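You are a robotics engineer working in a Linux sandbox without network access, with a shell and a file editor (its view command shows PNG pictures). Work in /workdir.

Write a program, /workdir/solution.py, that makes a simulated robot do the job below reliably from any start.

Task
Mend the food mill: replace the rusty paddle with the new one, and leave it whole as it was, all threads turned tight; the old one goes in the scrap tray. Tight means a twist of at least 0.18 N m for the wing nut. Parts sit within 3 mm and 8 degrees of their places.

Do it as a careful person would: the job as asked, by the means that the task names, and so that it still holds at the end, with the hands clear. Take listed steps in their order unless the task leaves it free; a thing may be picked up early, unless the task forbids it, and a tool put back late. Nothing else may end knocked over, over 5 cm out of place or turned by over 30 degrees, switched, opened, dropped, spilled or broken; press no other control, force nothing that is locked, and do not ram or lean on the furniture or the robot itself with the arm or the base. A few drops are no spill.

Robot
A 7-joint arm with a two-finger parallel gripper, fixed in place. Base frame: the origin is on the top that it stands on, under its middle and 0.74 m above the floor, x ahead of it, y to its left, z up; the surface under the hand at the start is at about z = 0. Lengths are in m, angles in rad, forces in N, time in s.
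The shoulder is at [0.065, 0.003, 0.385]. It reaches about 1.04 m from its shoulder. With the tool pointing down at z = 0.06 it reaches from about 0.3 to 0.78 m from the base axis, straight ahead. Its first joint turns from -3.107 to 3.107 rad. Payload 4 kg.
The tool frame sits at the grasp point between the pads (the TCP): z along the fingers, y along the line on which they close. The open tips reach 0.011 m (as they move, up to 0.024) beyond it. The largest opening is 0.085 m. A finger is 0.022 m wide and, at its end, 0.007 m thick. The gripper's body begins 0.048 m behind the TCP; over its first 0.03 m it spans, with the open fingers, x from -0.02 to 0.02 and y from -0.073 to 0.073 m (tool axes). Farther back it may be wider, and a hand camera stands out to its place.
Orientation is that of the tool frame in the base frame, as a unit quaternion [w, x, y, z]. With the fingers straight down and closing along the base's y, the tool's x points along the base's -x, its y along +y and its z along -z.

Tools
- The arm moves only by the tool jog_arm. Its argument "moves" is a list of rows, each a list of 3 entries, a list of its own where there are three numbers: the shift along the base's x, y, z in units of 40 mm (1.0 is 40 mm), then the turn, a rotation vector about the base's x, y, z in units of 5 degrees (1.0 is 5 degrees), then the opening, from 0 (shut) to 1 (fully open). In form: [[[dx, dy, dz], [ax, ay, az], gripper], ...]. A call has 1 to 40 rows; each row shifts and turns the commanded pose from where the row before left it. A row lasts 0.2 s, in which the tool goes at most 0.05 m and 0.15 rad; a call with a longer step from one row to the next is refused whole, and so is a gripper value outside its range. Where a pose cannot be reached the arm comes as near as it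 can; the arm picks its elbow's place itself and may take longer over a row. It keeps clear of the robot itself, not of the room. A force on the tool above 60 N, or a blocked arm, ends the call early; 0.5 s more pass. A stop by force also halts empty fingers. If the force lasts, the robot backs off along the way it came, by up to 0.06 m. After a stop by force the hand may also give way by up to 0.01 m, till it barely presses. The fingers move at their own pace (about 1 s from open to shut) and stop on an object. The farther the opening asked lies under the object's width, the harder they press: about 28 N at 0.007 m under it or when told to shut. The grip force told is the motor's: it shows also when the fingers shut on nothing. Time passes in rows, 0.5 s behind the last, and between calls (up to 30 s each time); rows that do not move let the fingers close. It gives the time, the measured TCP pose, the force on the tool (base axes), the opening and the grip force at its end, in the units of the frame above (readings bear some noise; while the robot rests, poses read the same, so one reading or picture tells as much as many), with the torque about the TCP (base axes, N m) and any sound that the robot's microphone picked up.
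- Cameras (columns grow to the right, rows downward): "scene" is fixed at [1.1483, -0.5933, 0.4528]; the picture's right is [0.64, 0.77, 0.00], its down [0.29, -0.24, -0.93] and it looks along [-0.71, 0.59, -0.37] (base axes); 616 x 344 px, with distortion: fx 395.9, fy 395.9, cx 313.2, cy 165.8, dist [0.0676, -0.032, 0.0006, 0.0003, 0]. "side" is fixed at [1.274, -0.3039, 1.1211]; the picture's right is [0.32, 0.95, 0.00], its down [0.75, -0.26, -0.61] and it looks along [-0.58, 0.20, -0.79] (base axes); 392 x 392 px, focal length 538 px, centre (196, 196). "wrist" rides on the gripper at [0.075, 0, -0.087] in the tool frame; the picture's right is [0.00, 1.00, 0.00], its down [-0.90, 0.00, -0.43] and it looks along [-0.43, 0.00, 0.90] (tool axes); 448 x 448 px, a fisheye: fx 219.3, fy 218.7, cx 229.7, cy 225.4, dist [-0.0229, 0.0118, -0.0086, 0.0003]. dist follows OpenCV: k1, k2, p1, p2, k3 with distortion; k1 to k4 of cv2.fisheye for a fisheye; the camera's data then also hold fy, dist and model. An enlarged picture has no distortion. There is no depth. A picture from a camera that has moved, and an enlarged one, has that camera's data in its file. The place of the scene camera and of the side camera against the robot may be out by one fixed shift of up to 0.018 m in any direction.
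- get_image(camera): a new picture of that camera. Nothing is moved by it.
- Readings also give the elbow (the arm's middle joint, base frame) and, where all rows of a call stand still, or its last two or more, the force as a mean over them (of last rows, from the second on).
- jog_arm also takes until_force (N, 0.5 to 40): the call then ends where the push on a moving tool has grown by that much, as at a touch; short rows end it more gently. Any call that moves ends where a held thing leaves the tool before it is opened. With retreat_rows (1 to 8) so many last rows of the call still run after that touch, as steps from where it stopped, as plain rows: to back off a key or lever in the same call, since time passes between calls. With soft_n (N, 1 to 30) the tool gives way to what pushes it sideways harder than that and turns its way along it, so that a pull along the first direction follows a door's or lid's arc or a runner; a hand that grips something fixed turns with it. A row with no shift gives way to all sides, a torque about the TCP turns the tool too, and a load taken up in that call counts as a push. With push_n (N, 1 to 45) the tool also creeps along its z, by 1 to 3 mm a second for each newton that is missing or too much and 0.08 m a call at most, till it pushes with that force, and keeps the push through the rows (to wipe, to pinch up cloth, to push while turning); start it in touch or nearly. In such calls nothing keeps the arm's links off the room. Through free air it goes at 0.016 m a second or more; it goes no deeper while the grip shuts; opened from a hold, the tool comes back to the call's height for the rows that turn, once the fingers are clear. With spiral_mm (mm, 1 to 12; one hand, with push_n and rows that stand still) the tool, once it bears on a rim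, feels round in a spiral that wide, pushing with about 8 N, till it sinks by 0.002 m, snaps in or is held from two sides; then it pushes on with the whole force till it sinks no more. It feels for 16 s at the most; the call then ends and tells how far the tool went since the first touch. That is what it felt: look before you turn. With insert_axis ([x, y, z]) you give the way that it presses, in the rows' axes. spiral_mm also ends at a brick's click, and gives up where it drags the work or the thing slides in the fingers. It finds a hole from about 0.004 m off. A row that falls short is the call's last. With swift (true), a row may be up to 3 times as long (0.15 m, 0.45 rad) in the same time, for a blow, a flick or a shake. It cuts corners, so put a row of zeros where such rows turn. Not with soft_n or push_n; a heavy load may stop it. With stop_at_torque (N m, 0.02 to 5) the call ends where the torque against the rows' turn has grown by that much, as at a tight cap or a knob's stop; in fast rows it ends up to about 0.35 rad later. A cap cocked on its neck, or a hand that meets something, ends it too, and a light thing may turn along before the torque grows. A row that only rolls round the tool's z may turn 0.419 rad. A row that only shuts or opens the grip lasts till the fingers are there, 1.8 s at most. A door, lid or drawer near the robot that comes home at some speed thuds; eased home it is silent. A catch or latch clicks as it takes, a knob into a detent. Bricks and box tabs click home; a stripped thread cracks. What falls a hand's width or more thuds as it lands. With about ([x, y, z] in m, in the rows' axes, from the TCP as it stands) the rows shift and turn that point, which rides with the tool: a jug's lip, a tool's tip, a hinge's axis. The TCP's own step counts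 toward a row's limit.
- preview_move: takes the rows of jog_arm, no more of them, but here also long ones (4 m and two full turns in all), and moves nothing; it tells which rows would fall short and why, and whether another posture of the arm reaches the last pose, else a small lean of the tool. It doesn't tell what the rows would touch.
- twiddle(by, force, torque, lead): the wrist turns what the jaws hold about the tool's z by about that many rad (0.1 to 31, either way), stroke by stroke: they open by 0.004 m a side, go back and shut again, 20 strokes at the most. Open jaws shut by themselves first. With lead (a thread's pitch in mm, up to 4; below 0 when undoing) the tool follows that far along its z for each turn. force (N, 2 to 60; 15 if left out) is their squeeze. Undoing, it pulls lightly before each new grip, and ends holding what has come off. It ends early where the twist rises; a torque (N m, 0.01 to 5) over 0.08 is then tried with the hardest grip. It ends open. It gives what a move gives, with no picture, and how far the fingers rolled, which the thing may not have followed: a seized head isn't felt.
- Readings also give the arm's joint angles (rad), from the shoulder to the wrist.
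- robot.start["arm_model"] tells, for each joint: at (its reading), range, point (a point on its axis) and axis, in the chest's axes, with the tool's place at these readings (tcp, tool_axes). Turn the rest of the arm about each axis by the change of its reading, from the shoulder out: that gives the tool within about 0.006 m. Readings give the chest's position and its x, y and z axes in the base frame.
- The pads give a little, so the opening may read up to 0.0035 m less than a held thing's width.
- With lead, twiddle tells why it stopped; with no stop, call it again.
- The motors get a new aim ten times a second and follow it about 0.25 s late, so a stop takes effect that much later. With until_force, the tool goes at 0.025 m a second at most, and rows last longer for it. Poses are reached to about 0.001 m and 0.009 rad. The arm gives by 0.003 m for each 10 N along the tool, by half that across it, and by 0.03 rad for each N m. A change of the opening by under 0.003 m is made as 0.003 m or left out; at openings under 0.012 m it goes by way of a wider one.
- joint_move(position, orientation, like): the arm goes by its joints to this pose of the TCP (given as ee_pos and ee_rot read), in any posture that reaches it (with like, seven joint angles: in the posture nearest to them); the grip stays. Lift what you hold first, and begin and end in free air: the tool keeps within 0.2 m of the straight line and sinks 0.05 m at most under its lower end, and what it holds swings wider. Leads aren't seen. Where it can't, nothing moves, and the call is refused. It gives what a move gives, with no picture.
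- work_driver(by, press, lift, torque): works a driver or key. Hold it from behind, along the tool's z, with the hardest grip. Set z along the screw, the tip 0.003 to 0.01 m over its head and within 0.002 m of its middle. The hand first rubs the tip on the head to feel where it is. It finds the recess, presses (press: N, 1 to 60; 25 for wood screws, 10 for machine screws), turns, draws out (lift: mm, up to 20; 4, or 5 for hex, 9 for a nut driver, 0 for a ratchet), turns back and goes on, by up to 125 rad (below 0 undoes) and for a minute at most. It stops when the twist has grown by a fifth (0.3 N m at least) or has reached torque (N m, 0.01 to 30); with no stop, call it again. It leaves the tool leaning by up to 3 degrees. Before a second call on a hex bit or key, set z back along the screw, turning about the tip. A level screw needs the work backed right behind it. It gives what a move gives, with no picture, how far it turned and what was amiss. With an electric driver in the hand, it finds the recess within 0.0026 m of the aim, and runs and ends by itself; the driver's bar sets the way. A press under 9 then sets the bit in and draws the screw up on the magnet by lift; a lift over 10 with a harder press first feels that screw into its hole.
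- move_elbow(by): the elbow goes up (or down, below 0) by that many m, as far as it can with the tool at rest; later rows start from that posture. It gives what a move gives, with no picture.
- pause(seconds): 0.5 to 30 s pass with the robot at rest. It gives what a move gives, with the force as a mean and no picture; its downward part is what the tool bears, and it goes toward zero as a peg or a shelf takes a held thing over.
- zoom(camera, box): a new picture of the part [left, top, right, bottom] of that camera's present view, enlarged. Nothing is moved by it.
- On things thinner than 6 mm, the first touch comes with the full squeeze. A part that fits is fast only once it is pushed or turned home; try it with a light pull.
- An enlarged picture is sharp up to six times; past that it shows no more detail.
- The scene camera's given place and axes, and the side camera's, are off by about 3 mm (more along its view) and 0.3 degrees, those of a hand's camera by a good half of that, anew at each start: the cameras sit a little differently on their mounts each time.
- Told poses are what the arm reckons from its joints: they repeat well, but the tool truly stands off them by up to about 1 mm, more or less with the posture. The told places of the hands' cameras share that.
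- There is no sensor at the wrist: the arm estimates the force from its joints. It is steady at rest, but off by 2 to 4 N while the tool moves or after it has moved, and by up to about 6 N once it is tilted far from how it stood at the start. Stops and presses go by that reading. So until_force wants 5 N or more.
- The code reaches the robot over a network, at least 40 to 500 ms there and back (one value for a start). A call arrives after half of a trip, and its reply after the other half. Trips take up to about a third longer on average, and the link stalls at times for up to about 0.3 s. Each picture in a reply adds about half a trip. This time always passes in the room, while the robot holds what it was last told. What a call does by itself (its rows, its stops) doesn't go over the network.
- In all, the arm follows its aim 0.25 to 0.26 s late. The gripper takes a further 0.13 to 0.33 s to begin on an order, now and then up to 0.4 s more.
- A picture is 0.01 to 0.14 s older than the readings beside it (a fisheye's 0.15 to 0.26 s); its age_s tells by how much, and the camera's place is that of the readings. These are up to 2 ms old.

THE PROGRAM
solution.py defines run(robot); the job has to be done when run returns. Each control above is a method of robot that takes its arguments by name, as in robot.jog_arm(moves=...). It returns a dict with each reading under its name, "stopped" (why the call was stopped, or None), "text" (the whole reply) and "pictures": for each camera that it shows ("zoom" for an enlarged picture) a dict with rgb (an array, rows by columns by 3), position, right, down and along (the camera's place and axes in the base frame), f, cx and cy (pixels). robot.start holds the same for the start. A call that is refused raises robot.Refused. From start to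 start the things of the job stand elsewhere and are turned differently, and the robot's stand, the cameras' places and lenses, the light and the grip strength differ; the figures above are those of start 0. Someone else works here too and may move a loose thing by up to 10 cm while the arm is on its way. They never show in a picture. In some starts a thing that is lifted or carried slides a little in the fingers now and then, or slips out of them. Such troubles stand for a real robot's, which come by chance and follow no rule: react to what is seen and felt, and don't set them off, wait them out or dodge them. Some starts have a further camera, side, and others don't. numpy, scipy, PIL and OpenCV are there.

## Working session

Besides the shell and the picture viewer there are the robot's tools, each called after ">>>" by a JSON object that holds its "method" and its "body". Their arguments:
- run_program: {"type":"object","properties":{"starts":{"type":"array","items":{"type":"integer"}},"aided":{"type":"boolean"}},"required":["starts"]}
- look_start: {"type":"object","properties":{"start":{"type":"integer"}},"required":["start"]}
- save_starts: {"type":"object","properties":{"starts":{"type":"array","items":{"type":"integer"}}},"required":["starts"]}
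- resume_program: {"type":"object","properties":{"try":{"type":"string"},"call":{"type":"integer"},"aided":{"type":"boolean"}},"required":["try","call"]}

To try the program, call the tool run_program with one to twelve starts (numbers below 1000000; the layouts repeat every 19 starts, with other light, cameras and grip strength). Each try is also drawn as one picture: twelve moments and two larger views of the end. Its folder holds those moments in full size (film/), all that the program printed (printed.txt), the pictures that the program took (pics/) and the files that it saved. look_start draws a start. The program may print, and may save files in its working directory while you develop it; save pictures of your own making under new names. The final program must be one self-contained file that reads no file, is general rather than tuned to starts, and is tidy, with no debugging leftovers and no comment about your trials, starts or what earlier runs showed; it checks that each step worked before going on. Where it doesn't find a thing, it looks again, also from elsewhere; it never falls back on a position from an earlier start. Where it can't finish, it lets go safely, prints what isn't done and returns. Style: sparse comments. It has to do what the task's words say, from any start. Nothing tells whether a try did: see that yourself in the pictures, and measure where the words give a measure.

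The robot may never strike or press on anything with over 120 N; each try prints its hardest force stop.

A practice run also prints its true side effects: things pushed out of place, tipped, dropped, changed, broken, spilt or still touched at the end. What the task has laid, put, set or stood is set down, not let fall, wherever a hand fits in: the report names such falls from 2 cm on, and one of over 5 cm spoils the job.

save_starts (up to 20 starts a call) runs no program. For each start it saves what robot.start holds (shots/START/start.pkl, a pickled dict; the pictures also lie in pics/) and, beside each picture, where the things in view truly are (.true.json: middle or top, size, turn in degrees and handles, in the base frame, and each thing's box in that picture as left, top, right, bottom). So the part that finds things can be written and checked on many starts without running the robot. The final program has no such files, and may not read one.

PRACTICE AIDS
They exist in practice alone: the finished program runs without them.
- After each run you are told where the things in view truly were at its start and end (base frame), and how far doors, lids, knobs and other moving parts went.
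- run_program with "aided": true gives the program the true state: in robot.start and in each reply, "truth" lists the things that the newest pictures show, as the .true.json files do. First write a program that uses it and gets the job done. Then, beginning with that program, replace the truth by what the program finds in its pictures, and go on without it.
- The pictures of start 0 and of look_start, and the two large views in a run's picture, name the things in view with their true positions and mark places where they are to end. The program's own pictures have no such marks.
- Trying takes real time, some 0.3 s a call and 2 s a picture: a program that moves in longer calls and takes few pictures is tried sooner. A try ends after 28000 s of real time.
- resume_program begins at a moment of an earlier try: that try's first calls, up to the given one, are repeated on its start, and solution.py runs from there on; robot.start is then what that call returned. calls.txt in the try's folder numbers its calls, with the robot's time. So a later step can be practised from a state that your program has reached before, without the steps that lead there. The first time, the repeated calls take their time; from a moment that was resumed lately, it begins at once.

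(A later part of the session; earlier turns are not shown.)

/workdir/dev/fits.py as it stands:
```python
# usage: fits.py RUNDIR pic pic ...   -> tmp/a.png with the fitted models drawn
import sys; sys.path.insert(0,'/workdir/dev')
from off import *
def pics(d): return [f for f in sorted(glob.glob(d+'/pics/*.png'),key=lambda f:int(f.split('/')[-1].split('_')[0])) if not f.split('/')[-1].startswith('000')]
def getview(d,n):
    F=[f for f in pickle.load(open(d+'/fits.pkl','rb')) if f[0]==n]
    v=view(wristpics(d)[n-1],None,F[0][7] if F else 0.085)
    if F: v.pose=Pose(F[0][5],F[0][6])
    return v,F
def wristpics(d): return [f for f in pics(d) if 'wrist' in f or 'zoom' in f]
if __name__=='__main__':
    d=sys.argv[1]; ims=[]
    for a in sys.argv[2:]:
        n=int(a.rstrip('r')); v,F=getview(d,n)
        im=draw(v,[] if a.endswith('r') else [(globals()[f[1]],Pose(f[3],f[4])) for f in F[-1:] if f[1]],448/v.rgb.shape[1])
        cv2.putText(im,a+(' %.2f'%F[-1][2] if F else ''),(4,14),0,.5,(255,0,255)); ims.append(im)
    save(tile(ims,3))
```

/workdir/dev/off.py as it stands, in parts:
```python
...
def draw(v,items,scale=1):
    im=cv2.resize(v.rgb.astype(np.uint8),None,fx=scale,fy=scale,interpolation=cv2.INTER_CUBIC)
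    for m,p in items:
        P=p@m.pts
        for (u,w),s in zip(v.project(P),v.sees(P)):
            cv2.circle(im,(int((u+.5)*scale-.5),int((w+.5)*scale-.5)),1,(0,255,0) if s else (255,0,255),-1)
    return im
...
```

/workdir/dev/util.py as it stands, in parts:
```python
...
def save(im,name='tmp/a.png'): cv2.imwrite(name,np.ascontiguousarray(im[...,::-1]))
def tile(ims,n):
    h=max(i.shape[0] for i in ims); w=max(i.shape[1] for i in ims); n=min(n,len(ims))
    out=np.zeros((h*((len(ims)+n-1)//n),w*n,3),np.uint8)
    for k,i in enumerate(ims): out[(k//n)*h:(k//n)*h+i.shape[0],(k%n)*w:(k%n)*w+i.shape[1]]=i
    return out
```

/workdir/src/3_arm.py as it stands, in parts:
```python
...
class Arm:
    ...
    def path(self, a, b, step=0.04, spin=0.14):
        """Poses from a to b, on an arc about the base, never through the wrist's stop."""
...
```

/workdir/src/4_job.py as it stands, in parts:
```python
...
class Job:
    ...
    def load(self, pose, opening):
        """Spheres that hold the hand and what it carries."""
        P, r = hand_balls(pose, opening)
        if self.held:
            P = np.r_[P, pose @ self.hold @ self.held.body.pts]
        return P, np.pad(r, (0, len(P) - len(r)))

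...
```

>>> {"method": "run_program", "body": {"starts": [0,2,3,4,7,9,11,14]}}

```text
start 0: the program ran to its end; ended at 882 s after 447 calls; force stops 0; side effects: none; picture: runs/022_start0/film.png
truly, at the start (base frame, m): new paddle middle [0.462, 0.11, 0.042], turned -90.0 degrees; red bridge middle [0.537, -0.099, 0.103], turned 135.0 degrees; mill crank middle [0.545, -0.07, 0.135], turned 75.0 degrees; wing nut middle [0.607, -0.168, 0.118], turned 135.0 degrees; wing nut middle [0.468, -0.03, 0.118], turned 135.0 degrees; rusty paddle middle [0.537, -0.099, 0.086], turned 75.0 degrees; scrap top [0.66, -0.236, 0.004], turned -37.0 degrees
truly, at the end (base frame, m): new paddle middle [0.462, 0.11, 0.042], turned -90.0 degrees; red bridge middle [0.361, 0.218, 0.005], turned -120.0 degrees; mill crank middle [0.678, 0.109, 0.024], turned 0.0 degrees; wing nut middle [0.493, 0.241, 0.01], turned 180.0 degrees; wing nut middle [0.577, 0.181, 0.01], turned 180.0 degrees; rusty paddle middle [0.538, -0.099, 0.086], turned 75.0 degrees; scrap top [0.66, -0.236, 0.004], turned -37.0 degrees
The mill is mended.

start 2: the program ran to its end; ended at 971 s after 500 calls; force stops 0; side effects: none; picture: runs/022_start2/film.png
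truly, at the start (base frame, m): new paddle middle [0.385, 0.113, 0.042], turned 160.0 degrees; red bridge middle [0.573, -0.064, 0.103], turned 135.0 degrees; mill crank middle [0.58, -0.035, 0.135], turned 75.0 degrees; wing nut middle [0.642, -0.133, 0.118], turned 135.0 degrees; wing nut middle [0.503, 0.006, 0.118], turned 135.0 degrees; rusty paddle middle [0.573, -0.064, 0.086], turned 75.0 degrees; scrap top [0.757, -0.247, 0.004], turned 135.0 degrees
truly, at the end (base frame, m): new paddle middle [0.385, 0.113, 0.042], turned 160.0 degrees; red bridge middle [0.517, 0.276, 0.005], turned 0.0 degrees; mill crank middle [0.549, 0.182, 0.024], turned 180.0 degrees; wing nut middle [0.606, 0.02, 0.01], turned 17.0 degrees; wing nut middle [0.66, 0.146, 0.01], turned -180.0 degrees; rusty paddle middle [0.573, -0.063, 0.086], turned 75.0 degrees; scrap top [0.757, -0.247, 0.004], turned 135.0 degrees
Trouble with the second wing nut off: the second wing nut is nowhere to be seen.
The mill is mended.

start 3: the program ran to its end; ended at 733 s after 391 calls; force stops 0; side effects: none; picture: runs/022_start3/film.png
truly, at the start (base frame, m): new paddle middle [0.395, 0.128, 0.042], turned 20.0 degrees; red bridge middle [0.502, -0.134, 0.103], turned 135.0 degrees; mill crank middle [0.51, -0.106, 0.135], turned 75.0 degrees; wing nut middle [0.571, -0.204, 0.118], turned 135.0 degrees; wing nut middle [0.433, -0.065, 0.118], turned 135.0 degrees; rusty paddle middle [0.502, -0.134, 0.086], turned 75.0 degrees; scrap top [0.648, -0.26, 0.004], turned -154.0 degrees
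truly, at the end (base frame, m): 
The mill is mended.

start 4: the program ran to its end; ended at 810 s after 422 calls; force stops 0; side effects: none; picture: runs/022_start4/film.png
truly, at the start (base frame, m): new paddle middle [0.647, 0.329, 0.042], turned 51.0 degrees; red bridge middle [0.537, 0.099, 0.103], turned 45.0 degrees; mill crank middle [0.566, 0.091, 0.135], turned -15.0 degrees; wing nut middle [0.468, 0.03, 0.118], turned 45.0 degrees; wing nut middle [0.607, 0.168, 0.118], turned 45.0 degrees; rusty paddle middle [0.537, 0.099, 0.086], turned -15.0 degrees; scrap top [0.409, -0.024, 0.004], turned 75.0 degrees; leaflet middle [0.305, 0.345, 0.133], turned 64.0 degrees; scrap tray middle [0.409, -0.024, 0.011], turned 75.0 degrees
truly, at the end (base frame, m): new paddle middle [0.647, 0.329, 0.042], turned 51.0 degrees; red bridge middle [0.373, -0.317, 0.005], turned 120.0 degrees; mill crank middle [0.643, -0.124, 0.024], turned 0.0 degrees; wing nut middle [0.433, -0.221, 0.01], turned -60.0 degrees; wing nut middle [0.53, -0.184, 0.01], turned -30.0 degrees; rusty paddle middle [0.537, 0.099, 0.086], turned -15.0 degrees; scrap top [0.408, -0.024, 0.004], turned 75.0 degrees; scrap tray middle [0.408, -0.024, 0.011], turned 75.0 degrees
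The mill is mended.

start 7: the program ran to its end; ended at 870 s after 401 calls; force stops 1, the hardest at 60 N; side effects: none; picture: runs/022_start7/film.png
truly, at the start (base frame, m): new paddle middle [0.548, 0.09, 0.042], turned 6.0 degrees; red bridge middle [0.573, -0.205, 0.103], turned 135.0 degrees; mill crank middle [0.58, -0.176, 0.135], turned 75.0 degrees; wing nut middle [0.642, -0.274, 0.118], turned 135.0 degrees; wing nut middle [0.503, -0.136, 0.118], turned 135.0 degrees; rusty paddle middle [0.573, -0.205, 0.086], turned 75.0 degrees; scrap top [0.757, -0.389, 0.004], turned 135.0 degrees; leaflet middle [0.391, -0.443, 0.133], turned 153.0 degrees
truly, at the end (base frame, m): new paddle middle [0.548, 0.09, 0.042], turned 6.0 degrees; red bridge middle [0.592, -0.139, 0.103], turned -160.0 degrees; mill crank middle [0.392, -0.021, 0.024], turned -180.0 degrees; wing nut middle [0.408, 0.086, 0.01], turned 180.0 degrees; wing nut middle [0.672, 0.014, 0.01], turned 150.0 degrees; rusty paddle middle [0.572, -0.206, 0.086], turned 77.0 degrees; scrap top [0.757, -0.389, 0.004], turned 135.0 degrees; leaflet middle [0.391, -0.443, 0.133], turned 153.0 degrees
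Trouble with the bridge off: the hand met something: stopped in row 29: the force on the tool passed its limit at 60 N (the readings are from after the stop); the commanded pose is now the measured one.
The mill is mended.

start 9: the program ran to its end; ended at 868 s after 387 calls; force stops 0; side effects: none; picture: runs/022_start9/film.png
truly, at the start (base frame, m): new paddle middle [0.455, 0.083, 0.042], turned -153.0 degrees; red bridge middle [0.537, -0.099, 0.103], turned 135.0 degrees; mill crank middle [0.545, -0.07, 0.135], turned 75.0 degrees; wing nut middle [0.607, -0.168, 0.118], turned 135.0 degrees; wing nut middle [0.468, -0.03, 0.118], turned 135.0 degrees; rusty paddle middle [0.537, -0.099, 0.086], turned 75.0 degrees; scrap top [0.721, -0.283, 0.004], turned 135.0 degrees
truly, at the end (base frame, m): new paddle middle [0.448, 0.077, 0.042], turned -145.0 degrees; red bridge middle [0.421, 0.312, 0.005], turned -179.0 degrees; mill crank middle [0.601, 0.134, 0.024], turned 150.0 degrees; wing nut middle [0.386, 0.204, 0.01], turned -150.0 degrees; wing nut middle [0.505, 0.216, 0.01], turned -180.0 degrees; rusty paddle middle [0.537, -0.099, 0.086], turned 75.0 degrees; scrap top [0.721, -0.283, 0.004], turned 135.0 degrees
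The mill is mended.

start 11: the program ran to its end; ended at 762 s after 419 calls; force stops 0; side effects: none; picture: runs/022_start11/film.png
truly, at the start (base frame, m): new paddle middle [0.248, -0.282, 0.042], turned 180.0 degrees; red bridge middle [0.21, -0.45, 0.103], turned 90.0 degrees; mill crank middle [0.236, -0.435, 0.135], turned 30.0 degrees; wing nut middle [0.21, -0.548, 0.118], turned 90.0 degrees; wing nut middle [0.21, -0.352, 0.118], turned 90.0 degrees; rusty paddle middle [0.21, -0.45, 0.086], turned 30.0 degrees; scrap top [0.238, -0.619, 0.004], turned 128.0 degrees; leaflet middle [-0.061, -0.448, 0.133], turned 92.0 degrees
truly, at the end (base frame, m): new paddle middle [0.248, -0.282, 0.042], turned 180.0 degrees; red bridge middle [0.419, -0.123, 0.005], turned 150.0 degrees; mill crank middle [0.405, -0.314, 0.024], turned 120.0 degrees; wing nut middle [0.371, -0.194, 0.01], turned 121.0 degrees; wing nut middle [0.442, -0.482, 0.01], turned 120.0 degrees; rusty paddle middle [0.21, -0.45, 0.086], turned 30.0 degrees; scrap top [0.238, -0.619, 0.004], turned 128.0 degrees
The mill is mended.

start 14: the program ran to its end; ended at 682 s after 387 calls; force stops 0; side effects: none; picture: runs/022_start14/film.png
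truly, at the start (base frame, m): new paddle middle [0.403, 0.159, 0.042], turned -35.0 degrees; red bridge middle [0.537, -0.099, 0.103], turned 135.0 degrees; mill crank middle [0.545, -0.07, 0.135], turned 75.0 degrees; wing nut middle [0.607, -0.168, 0.118], turned 135.0 degrees; wing nut middle [0.468, -0.03, 0.118], turned 135.0 degrees; rusty paddle middle [0.537, -0.099, 0.086], turned 75.0 degrees; scrap top [0.636, -0.194, 0.004], turned -180.0 degrees; scrap tray middle [0.636, -0.194, 0.011], turned -180.0 degrees
truly, at the end (base frame, m): new paddle middle [0.403, 0.159, 0.042], turned -35.0 degrees; red bridge middle [0.409, 0.327, 0.005], turned 180.0 degrees; mill crank middle [0.585, 0.134, 0.024], turned 179.0 degrees; wing nut middle [0.673, 0.074, 0.01], turned 150.0 degrees; wing nut middle [0.517, 0.231, 0.01], turned -180.0 degrees; rusty paddle middle [0.537, -0.099, 0.086], turned 75.0 degrees; scrap top [0.636, -0.194, 0.004], turned -180.0 degrees
The mill is mended.
```

```bash
cd /workdir; for s in 0 2 3 4 7 9 11 14; do echo == $s; grep -E 'DROP|discover|stand_up| ! |UNFOLD|sound|heard|blocked|passed its|left the' runs/022_start$s/log.txt | grep -v 'dev drop' | sed -E 's/tint \[[^]]*\] //; s/_BODY//; s/ +/ /g' | cut -c1-135 | tail -n +2 | head -22; done
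```

```text
== 0
[ 32 59.7] discover PADDLE [0.64 0.64 0.63 0.63] (461.4,110.0,-0.3 y-89.6 t0.1) near [464. 118. 0.] pics [12, 13, 14]
[ 46 91.7] jog_arm {} n 18 [624.1 106.7 166.2] F [ 1.3 0.3 -1. ] T -0.11 gap 0.0 | stopped in row 14: the held thing left the tool; the
[ 46 91.7] ! set_down Lost it slipped out of the fingers
[ 55 105.0] discover CRANK [0.52 0.52 0.52 0.52] (619.7,73.0,69.9 y-47.4 t91.5) near [606. 86. 0.] pics [20, 21, 22]
[ 63 132.8] > stand_up crank
[ 78 169.9] discover CRANK [0.7 0.7 0.7 0.7] (656.3,84.4,1.3 y-0.0 t0.4) near [688. 85. 0.] pics [26, 27, 28]
[ 322 587.9] DROP bridge (575.1,-17.0,142.1 y105.0 t0.4) r 91
[ 332 603.4] discover BRIDGE [0.72 0.72 0.72 0.72] (655.3,8.1,0.9 y120.7 t0.3) near [655. 8. 0.] pics [77, 78, 79]
[ 345 634.1] DROP bridge (516.7,-72.9,142.5 y149.9 t0.4) r 32
[ 350 643.6] > UNFOLD [-1.04 -0.09 -0.59 2.26 -0.06 0.96 0.1 ]
[ 354 651.9] > UNFOLD [-0.52 -0.09 -0.13 2.27 -0.01 0.96 0.02]
[ 360 662.6] discover BRIDGE [0.12 0.1 0.1 0.09] (432.8,-63.2,108.0 y-2.0 t89.8) near [370. -70. 0.] pics [85, 86, 87]
[ 366 679.8] discover BRIDGE [0.02 0.01 0.01 0.01] (406.7,537.0,22.8 y135.1 t85.6) near [382. 541. 0.] pics [88, 89, 90]
[ 372 694.1] discover BRIDGE [0.01 0.01 0.01 0.01] (210.5,564.6,16.3 y45.5 t91.2) near [249. 560. 0.] pics [91, 92, 93]
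[ 378 710.9] discover BRIDGE [0.72 0.72 0.72 0.68] (518.7,-74.3,112.4 y179.3 t89.9) near [501. -64. 0.] pics [94, 95, 96]
[ 387 737.0] > stand_up bridge
[ 394 762.4] > UNFOLD [ 1.56 1.16 1.41 1.72 1.96 -1.37 -3.06]
[ 404 797.2] discover BRIDGE [0.82 0.82 0.82 0.82] (397.0,366.6,11.3 y179.6 t175.8) near [396. 367. 0.] pics [100, 101, 102]
[ 415 823.1] DROP bridge (619.9,-19.9,142.6 y159.6 t0.1) r 115
[ 425 837.2] discover BRIDGE [0.79 0.79 0.79 0.78] (627.1,6.8,0.8 y156.1 t0.5) near [647. 2. 0.] pics [108, 109, 110]
== 2
[ 250 437.1] jog_arm {} n 21 [662.5 79.4 163. ] F [-0.9 -1.3 1.5] T -0.06 gap 0.0 | stopped in row 10: the held thing left the tool; th
[ 250 437.1] ! set_down Lost it slipped out of the fingers
[ 259 450.0] discover NUT [0.27 0.27 0.25 0.24] (552.6,172.1,20.1 y-1.3 t102.2) near [499. 199. 0.] pics [56, 57, 58]
[ 265 464.6] discover NUT [0.34 0.22 0.21 0.19] (390.5,160.4,13.6 y51.9 t77.4) near [434. 185. 0.] pics [59, 60, 61]
[ 271 478.4] discover NUT [0.3 0.25 0.17 0.17] (403.1,158.6,27.9 y85.7 t97.7) near [401. 179. 0.] pics [62, 63, 64]
[ 277 493.6] discover NUT [0.32 0.31 0.24 0.05] (483.1,-64.2,105.7 y-41.0 t64.0) near [420. -34. 0.] pics [65, 66, 67]
[ 283 507.8] discover NUT [0.25 0.2 0.18 0.06] (384.5,123.1,8.2 y35.0 t89.6) near [321. 125. 0.] pics [68, 69, 70]
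[ 289 521.4] discover NUT [0.26 0.23 0.22 0.18] (334.5,108.4,14.9 y-101.3 t91.7) near [295. 125. 0.] pics [71, 72, 73]
[ 295 536.9] discover NUT [0.55 0.55 0.55 0.55] (659.8,145.8,1.2 y0.2 t0.1) near [662. 79. 0.] pics [74, 75, 76]
[ 308 562.2] discover NUT [0.56 0.56 0.56 0.56] (659.6,145.8,1.0 y0.4 t0.1) near [662. 79. 0.] pics [80, 81, 82]
[ 314 576.6] discover NUT [0.22 0.16 0.14 0.1 ] (610.4,-28.6,71.0 y140.4 t96.0) near [572. -64. 0.] pics [83, 84, 85]
[ 320 590.9] discover NUT [0.35 0.35 0.35 0.15] (606.0,20.4,0.2 y-163.3 t0.8) near [610. 1. 0.] pics [86, 87, 88]
[ 326 605.2] discover NUT [0.27 0.26 0.26 0.26] (627.4,-73.1,9.2 y-105.7 t89.4) near [647. -64. 0.] pics [89, 90, 91]
[ 332 619.0] discover NUT [0.16 0.16 0.15 0.14] (567.3,-7.2,27.0 y72.6 t88.7) near [535. 1. 0.] pics [92, 93, 94]
[ 338 633.6] discover NUT [0.22 0.16 0.11 0.11] (559.1,-132.0,13.2 y175.3 t83.5) near [ 610. -128. 0.] pics [95, 96, 97]
[ 344 647.4] discover NUT [0.24 0.16 0.16 0.15] (533.3,-120.2,16.5 y-50.6 t81.4) near [497. -64. 0.] pics [98, 99, 100]
[ 350 661.4] discover NUT [0.18 0.18 0.17 0.16] (532.3,-106.1,27.6 y-178.2 t101.3) near [ 535. -128. 0.] pics [101, 102, 103]
[ 370 700.0] discover NUT [0.01 0.01 0.01 0.01] (286.0,643.3,6.5 y-134.5 t86.5) near [277. 614. 0.] pics [110, 111, 112]
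[ 370 700.0] ! hunt Failed the second wing nut is nowhere to be seen
[ 370 700.0] ! bring Failed the second wing nut is nowhere to be seen
[ 381 726.3] DROP bridge (525.6,-20.7,141.8 y136.0 t0.3) r 63
[ 391 741.3] discover BRIDGE [0.04 0.04 0.02 0.01] (397.8,-17.0,40.7 y-26.8 t82.3) near [383. -5. 0.] pics [117, 118, 119]
== 3
[ 266 464.4] DROP bridge (502.4,-168.1,142.2 y128.2 t0.1) r 33
[ 279 483.3] discover BRIDGE [0. 0. 0. 0.] (478.3,94.5,18.1 y1.0 t173.0) near [525. 129. 0.] pics [64, 65, 66]
[ 285 498.5] discover BRIDGE [0.69 0.69 0.69 0.69] (504.4,-166.2,107.7 y137.4 t177.3) near [ 502. -135. 0.] pics [67, 68, 69]
[ 296 525.9] DROP bridge (511.6,-171.7,142.4 y118.3 t0.4) r 37
[ 306 541.1] discover BRIDGE [0.06 0.05 0.02 0. ] (411.0,-95.5,107.9 y95.9 t81.8) near [397. -18. 0.] pics [75, 76, 77]
[ 312 556.2] discover BRIDGE [0. 0. 0. 0.] (479.7,100.8,32.1 y-0.3 t170.0) near [523. 132. 0.] pics [78, 79, 80]
[ 318 571.1] discover BRIDGE [0.69 0.69 0.69 0.68] (511.8,-195.2,91.5 y120.4 t18.8) near [ 512. -171. 0.] pics [81, 82, 83]
[ 326 596.1] > stand_up bridge
[ 342 635.4] discover BRIDGE [0.83 0.83 0.83 0.83] (324.0,371.4,0.2 y117.7 t0.9) near [324. 372. 0.] pics [87, 88, 89]
[ 359 670.3] DROP bridge (506.1,-270.1,141.9 y148.0 t0.3) r 135
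[ 369 689.1] discover BRIDGE [0.78 0.78 0.78 0.77] (502.6,-275.7,2.9 y132.1 t5.1) near [ 532. -317. 0.] pics [95, 96, 97]
== 4
[ 260 440.3] DROP bridge (488.8,84.0,141.9 y76.8 t0.3) r 51
[ 270 455.5] discover BRIDGE [0.16 0.15 0. 0. ] (491.5,175.0,97.4 y-90.7 t5.4) near [489. 243. 0.] pics [62, 63, 64]
[ 276 470.8] discover BRIDGE [0.06 0.05 0.04 0.03] (621.8,98.9,117.1 y-106.2 t89.4) near [659. 176. 0.] pics [65, 66, 67]
[ 282 489.5] discover BRIDGE [0.11 0.11 0.1 0.04] (198.4,-552.2,12.3 y134.9 t90.1) near [ 243. -560. 0.] pics [68, 69, 70]
[ 288 505.2] discover BRIDGE [0.73 0.69 0.69 0.67] (489.6,83.6,98.0 y89.1 t0.6) near [489. 84. 0.] pics [71, 72, 73]
[ 301 533.6] DROP bridge (529.1,84.9,142.8 y87.7 t0.1) r 16
[ 311 548.8] discover BRIDGE [0.05 0.04 0.03 0.01] (592.6,144.6,77.0 y129.0 t66.4) near [644. 215. 0.] pics [79, 80, 81]
[ 317 563.6] discover BRIDGE [0.12 0.11 0.04 0.03] (536.3,177.5,112.0 y166.6 t95.9) near [532. 265. 0.] pics [82, 83, 84]
[ 323 581.9] discover BRIDGE [0.2 0.19 0.19 0.17] (181.4,-549.0,12.6 y135.0 t90.0) near [ 246. -562. 0.] pics [85, 86, 87]
[ 329 596.8] discover BRIDGE [0.65 0.65 0.65 0.62] (513.2,88.2,112.1 y-97.3 t90.3) near [528. 66. 0.] pics [88, 89, 90]
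[ 337 624.5] > stand_up bridge
[ 351 659.1] discover BRIDGE [0.7 0.69 0.69 0.69] (750.8,29.9,0.1 y-89.8 t0.9) near [751. 30. 0.] pics [94, 95, 96]
[ 362 685.6] DROP bridge (450.9,61.4,141.9 y-107.1 t0.1) r 94
[ 372 704.2] discover BRIDGE [0.22 0.2 0.19 0.19] (157.8,-525.5,13.1 y135.1 t89.7) near [ 236. -554. 0.] pics [102, 103, 104]
[ 378 719.6] discover BRIDGE [0.62 0.62 0.61 0.6 ] (424.0,93.2,25.3 y82.1 t170.3) near [450. 61. 0.] pics [105, 106, 107]
[ 389 747.0] > stand_up bridge
[ 393 761.0] jog_arm {} n 16 [ 370.6 -335.4 264.5] F [ 2. -1.6 -0.5] T -0.15 gap 0.0 | stopped in row 6: the held thing left the tool; 
[ 393 761.0] ! stand_up Lost it slipped out of the fingers
[ 402 774.6] discover BRIDGE [0.81 0.81 0.81 0.79] (356.2,-360.4,0.2 y73.4 t1.7) near [ 356. -361. 0.] pics [111, 112, 113]
== 7
[ 43 94.0] jog_arm {} n 21 [436.7 -28. 170. ] F [ 0.3 -1. -0.4] T 0.06 gap 0.0 | stopped in row 11: the held thing left the tool; the c
[ 43 94.0] ! set_down Lost it slipped out of the fingers
[ 52 108.5] discover CRANK [0.6 0.6 0.6 0.6] (548.8,-18.2,13.3 y-146.0 t91.1) near [511. -27. 0.] pics [20, 21, 22]
[ 60 138.3] > stand_up crank
[ 74 176.7] discover CRANK [0.65 0.65 0.65 0.65] (722.8,-51.2,1.7 y89.4 t0.5) near [723. -20. 0.] pics [26, 27, 28]
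[ 312 639.8] DROP bridge (534.3,-167.9,141.5 y150.2 t0.1) r 54
[ 322 657.4] discover BRIDGE [0.2 0.1 0.09 0.08] (425.2,-206.9,176.4 y-164.2 t96.8) near [ 379. -218. 0.] pics [76, 77, 78]
[ 328 674.0] discover BRIDGE [0. 0. 0. 0.] (726.4,-311.8,8.9 y-134.3 t104.1) near [ 674. -290. 0.] pics [79, 80, 81]
[ 334 692.9] discover BRIDGE [0.01 0.01 0.01 0. ] (208.2,-620.5,27.3 y135.2 t94.2) near [ 216. -568. 0.] pics [82, 83, 84]
[ 340 709.6] discover BRIDGE [0.73 0.73 0.69 0.69] (529.5,-198.2,103.6 y-177.7 t87.4) near [ 535. -168. 0.] pics [85, 86, 87]
[ 348 736.7] > stand_up bridge
[ 363 773.2] discover BRIDGE [0.82 0.82 0.82 0.82] (394.4,229.2,10.9 y35.3 t179.0) near [394. 230. 0.] pics [91, 92, 93]
[ 376 803.7] DROP bridge (595.1,-144.2,142.8 y15.1 t0.1) r 65
[ 386 820.0] discover BRIDGE [0.44 0.4 0.4 0.39] (613.3,-131.5,98.1 y-159.6 t1.6) near [714. -90. 0.] pics [99, 100, 101]
[ 392 837.5] discover BRIDGE [0. 0. 0. 0.] (500.7,-389.4,15.1 y153.2 t84.6) near [ 543. -333. 0.] pics [102, 103, 104]
[ 398 854.2] discover BRIDGE [0. 0. 0. 0.] (416.2,-18.7,13.0 y3.4 t9.6) near [336. -5. 0.] pics [105, 106, 107]
[ 399 867.0] jog_arm {} n 31 [ 169.9 -489.8 333.6] F [-0.4 0.8 -1.3] T 0.15 gap 85.1 | stopped in row 29: the force on the tool passed 
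[ 399 867.0] ! hunt Failed the hand met something: stopped in row 29: the force on the tool passed its limit at 60 N (the readings are 
[ 399 867.0] ! bring Failed the hand met something: stopped in row 29: the force on the tool passed its limit at 60 N (the readings are
== 9
[ 265 551.7] DROP bridge (522.7,-54.2,141.5 y124.3 t0.2) r 48
[ 275 573.0] discover BRIDGE [0.02 0. 0. 0. ] (209.4,562.8,12.5 y44.8 t89.2) near [248. 558. 0.] pics [62, 63, 64]
[ 281 591.8] discover BRIDGE [0.65 0.65 0.65 0.65] (530.8,-49.0,104.4 y120.3 t94.5) near [523. -55. 0.] pics [65, 66, 67]
[ 290 623.8] > stand_up bridge
[ 305 663.4] discover BRIDGE [0.85 0.85 0.85 0.84] (757.2,-22.5,0.3 y124.3 t0.2) near [757. -23. 0.] pics [71, 72, 73]
[ 316 694.3] DROP bridge (528.3,12.2,141.9 y129.5 t0.0) r 112
[ 326 712.3] discover BRIDGE [0.81 0.81 0.81 0.81] (584.8,66.4,0.5 y130.9 t0.5) near [580. 74. 0.] pics [79, 80, 81]
[ 339 744.3] DROP bridge (543.1,-46.3,141.6 y142.5 t0.1) r 53
[ 349 762.1] discover BRIDGE [0.17 0.15 0.13 0.09] (494.6,-9.9,98.1 y141.7 t2.6) near [427. 19. 0.] pics [87, 88, 89]
[ 355 780.3] discover BRIDGE [0. 0. 0. 0.] (492.3,-343.4,41.7 y145.6 t100.8) near [ 537. -232. 0.] pics [90, 91, 92]
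[ 361 799.9] discover BRIDGE [0.05 0.05 0.01 0. ] (190.6,557.8,13.1 y44.8 t91.1) near [251. 561. 0.] pics [93, 94, 95]
[ 367 818.9] discover BRIDGE [0.78 0.78 0.78 0.78] (542.5,-47.5,108.2 y-38.6 t179.0) near [543. -47. 0.] pics [96, 97, 98]
== 11
[ 267 447.2] DROP bridge (258.9,-419.9,141.9 y119.7 t0.4) r 56
[ 277 461.5] discover BRIDGE [0.01 0. 0. 0. ] (27.4,-543.3,11.2 y92.6 t164.4) near [ 91. -520. 0.] pics [62, 63, 64]
[ 283 477.1] discover BRIDGE [0.02 0.01 0.01 0.01] (-325.6,-428.9,19.7 y90.1 t89.0) near [-275. -415. 0.] pics [65, 66, 67]
[ 289 492.1] discover BRIDGE [0.73 0.73 0.73 0.72] (242.2,-416.9,97.8 y99.3 t1.5) near [ 259. -420. 0.] pics [68, 69, 70]
[ 303 520.0] DROP bridge (256.3,-399.1,141.8 y95.8 t0.2) r 67
[ 313 534.4] discover BRIDGE [0.01 0.01 0. 0. ] (25.9,-536.4,4.4 y-87.2 t8.0) near [ 94. -532. 0.] pics [76, 77, 78]
[ 319 549.6] discover BRIDGE [0.02 0.02 0.02 0.02] (-335.9,-360.7,20.2 y-89.9 t91.1) near [-275. -398. 0.] pics [79, 80, 81]
[ 325 564.5] discover BRIDGE [0.81 0.81 0.81 0.81] (270.0,-387.4,97.3 y94.1 t10.4) near [ 256. -399. 0.] pics [82, 83, 84]
[ 338 591.9] > stand_up bridge
[ 352 618.4] discover BRIDGE [0.86 0.86 0.85 0.85] (462.2,-197.6,0.5 y119.2 t1.8) near [ 464. -199. 0.] pics [88, 89, 90]
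[ 364 645.4] DROP bridge (211.5,-422.0,142.2 y174.5 t0.2) r 27
[ 374 660.9] discover BRIDGE [0. 0. 0. 0.] (23.2,-387.4,7.4 y92.3 t96.3) near [ 65. -395. 0.] pics [96, 97, 98]
[ 380 674.6] discover BRIDGE [0.34 0.34 0.34 0.34] (282.4,-426.9,108.3 y-7.3 t179.0) near [ 367. -434. 0.] pics [99, 100, 101]
[ 386 687.9] discover BRIDGE [0. 0. 0. 0.] (374.7,-253.2,44.5 y-63.2 t160.7) near [ 416. -271. 0.] pics [102, 103, 104]
[ 392 705.4] discover BRIDGE [0.03 0.03 0.03 0.02] (-335.9,-388.8,19.2 y90.1 t91.7) near [-275. -396. 0.] pics [105, 106, 107]
[ 398 720.5] discover BRIDGE [0.76 0.76 0.76 0.76] (211.8,-418.0,108.0 y172.7 t179.4) near [ 211. -422. 0.] pics [108, 109, 110]
== 14
[ 267 443.9] DROP bridge (553.3,40.0,141.1 y147.9 t0.2) r 139
[ 277 457.3] discover BRIDGE [0.76 0.75 0.75 0.74] (574.1,76.6,1.0 y145.0 t1.9) near [575. 76. 0.] pics [62, 63, 64]
[ 290 483.1] DROP bridge (557.8,-33.5,141.3 y134.1 t0.1) r 68
[ 300 497.1] discover BRIDGE [0.15 0.15 0.14 0.1 ] (498.5,18.7,108.0 y-43.8 t177.4) near [456. 59. 0.] pics [70, 71, 72]
[ 306 512.3] discover BRIDGE [0. 0. 0. 0.] (393.1,-268.4,44.6 y-49.0 t96.4) near [ 464. -220. 0.] pics [73, 74, 75]
[ 312 529.5] discover BRIDGE [0. 0. 0. 0.] (200.6,554.4,17.1 y-134.4 t90.6) near [253. 564. 0.] pics [76, 77, 78]
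[ 318 545.9] discover BRIDGE [0.76 0.75 0.75 0.75] (554.8,-35.4,98.3 y136.2 t1.6) near [558. -34. 0.] pics [79, 80, 81]
[ 332 573.7] DROP bridge (473.2,-76.0,140.9 y152.5 t0.2) r 67
[ 342 587.3] discover BRIDGE [0.73 0.73 0.73 0.73] (388.1,-49.1,67.1 y157.4 t149.1) near [352. -36. 0.] pics [87, 88, 89]
[ 350 611.8] > stand_up bridge
[ 366 645.9] discover BRIDGE [0.83 0.83 0.83 0.83] (359.3,373.5,0.5 y149.9 t0.1) near [361. 373. 0.] pics [93, 94, 95]
```

```bash
cd /workdir && grep -A12 'pics \[105, 106, 107\]' runs/022_start7/log.txt | cut -c1-200; python - <<'EOF'
import sys; sys.path.insert(0,'/workdir/dev')
from fits import *
d='runs/022_start7'
ims=[cv2.resize(cv2.cvtColor(cv2.imread(d+'/pics/000_scene.png'),cv2.COLOR_BGR2RGB),(802,448))[:,177:625]]
for n in (6,7,8,82,84):
    v,F=getview(d,n); im=draw(v,[],448/v.rgb.shape[1]); cv2.putText(im,str(n)+str(np.round(v.pose.p,2)),(4,14),0,.5,(255,0,255)); ims.append(im)
save(tile(ims,3))
EOF
```

```text
[ 398  854.2]   discover BRIDGE_BODY [0. 0. 0. 0.] (416.2,-18.7,13.0 y3.4 t9.6) tint [ 0.6  -0.26 -0.34] near [336.  -5.   0.] pics [105, 106, 107]
[ 399  867.0]     jog_arm {} n 31 [ 169.9 -489.8  333.6] F [-0.4  0.8 -1.3] T 0.15 gap 85.1 | stopped in row 29: the force on the tool passed its limit at 60 N (the readings are from a | 
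[ 399  867.0] ! hunt Failed the hand met something: stopped in row 29: the force on the tool passed its limit at 60 N (the readings are from after the stop); the commanded pose is now the measured one
[ 399  867.0] ! bring Failed the hand met something: stopped in row 29: the force on the tool passed its limit at 60 N (the readings are from after the stop); the commanded pose is now the measured on
[ 399  867.0] > withdraw 
[ 400  868.4] > withdraw 
[ 401  869.8] end; cpu 96
```

View /workdir/tmp/a.png

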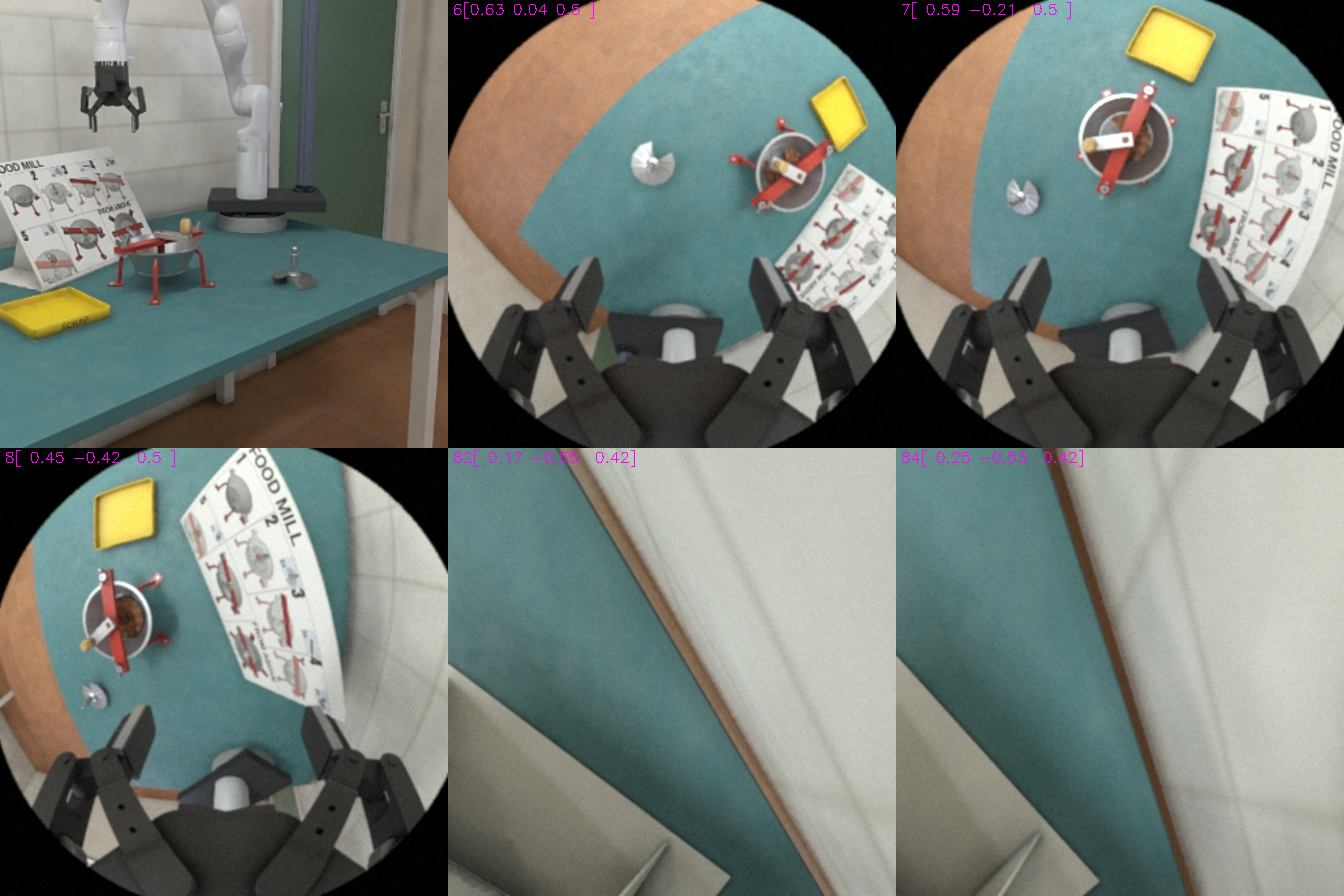

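```bash
cd /workdir && for d in runs/020_start* runs/022_start{3,9,14} runs/021_start{5,8,10}; do echo -n "$(basename $d | cut -c10-):$(grep -m1 'match MILL' $d/log.txt | awk '{print $NF}') "; done; echo; python - <<'EOF'
import pickle,json,glob,numpy as np
for s in range(19):
    st=pickle.load(open(f'/workdir/shots/{s}/start.pkl','rb'))
    T={}
    for f in glob.glob(f'/workdir/shots/{s}/**/*.true.json',recursive=True):
        d=json.load(open(f)); d=d if isinstance(d,list) else d.get('things',d)
        for t in (d if isinstance(d,list) else [dict(name=k,**v) for k,v in d.items()]): T[t['name']]=t
    m=np.array(T['red bridge']['middle'][:2]); e=np.array(st['ee_pos'][:2]); sh=np.array([.06,0])
    b=lambda p:np.degrees(np.arctan2(*(p-sh)[::-1]))
    n=np.array(T['new paddle']['middle'][:2]) if 'new paddle' in T else m*np.nan
    print(s,round(b(e)),round(b(m)),round(np.linalg.norm(m-sh),2),'paddle',round(np.linalg.norm(n-m),2),end=' | ')
EOF
```

```text
0:2 1:2 11:2 12:2 13:2 16:2 17:2 18:2 2:2 4:2 6:2 7:2 3:2 9:2 14:2 5:2 8:2 10:2 Traceback (most recent call last):
  File "<stdin>", line 8, in <module>
KeyError: 'middle'
```

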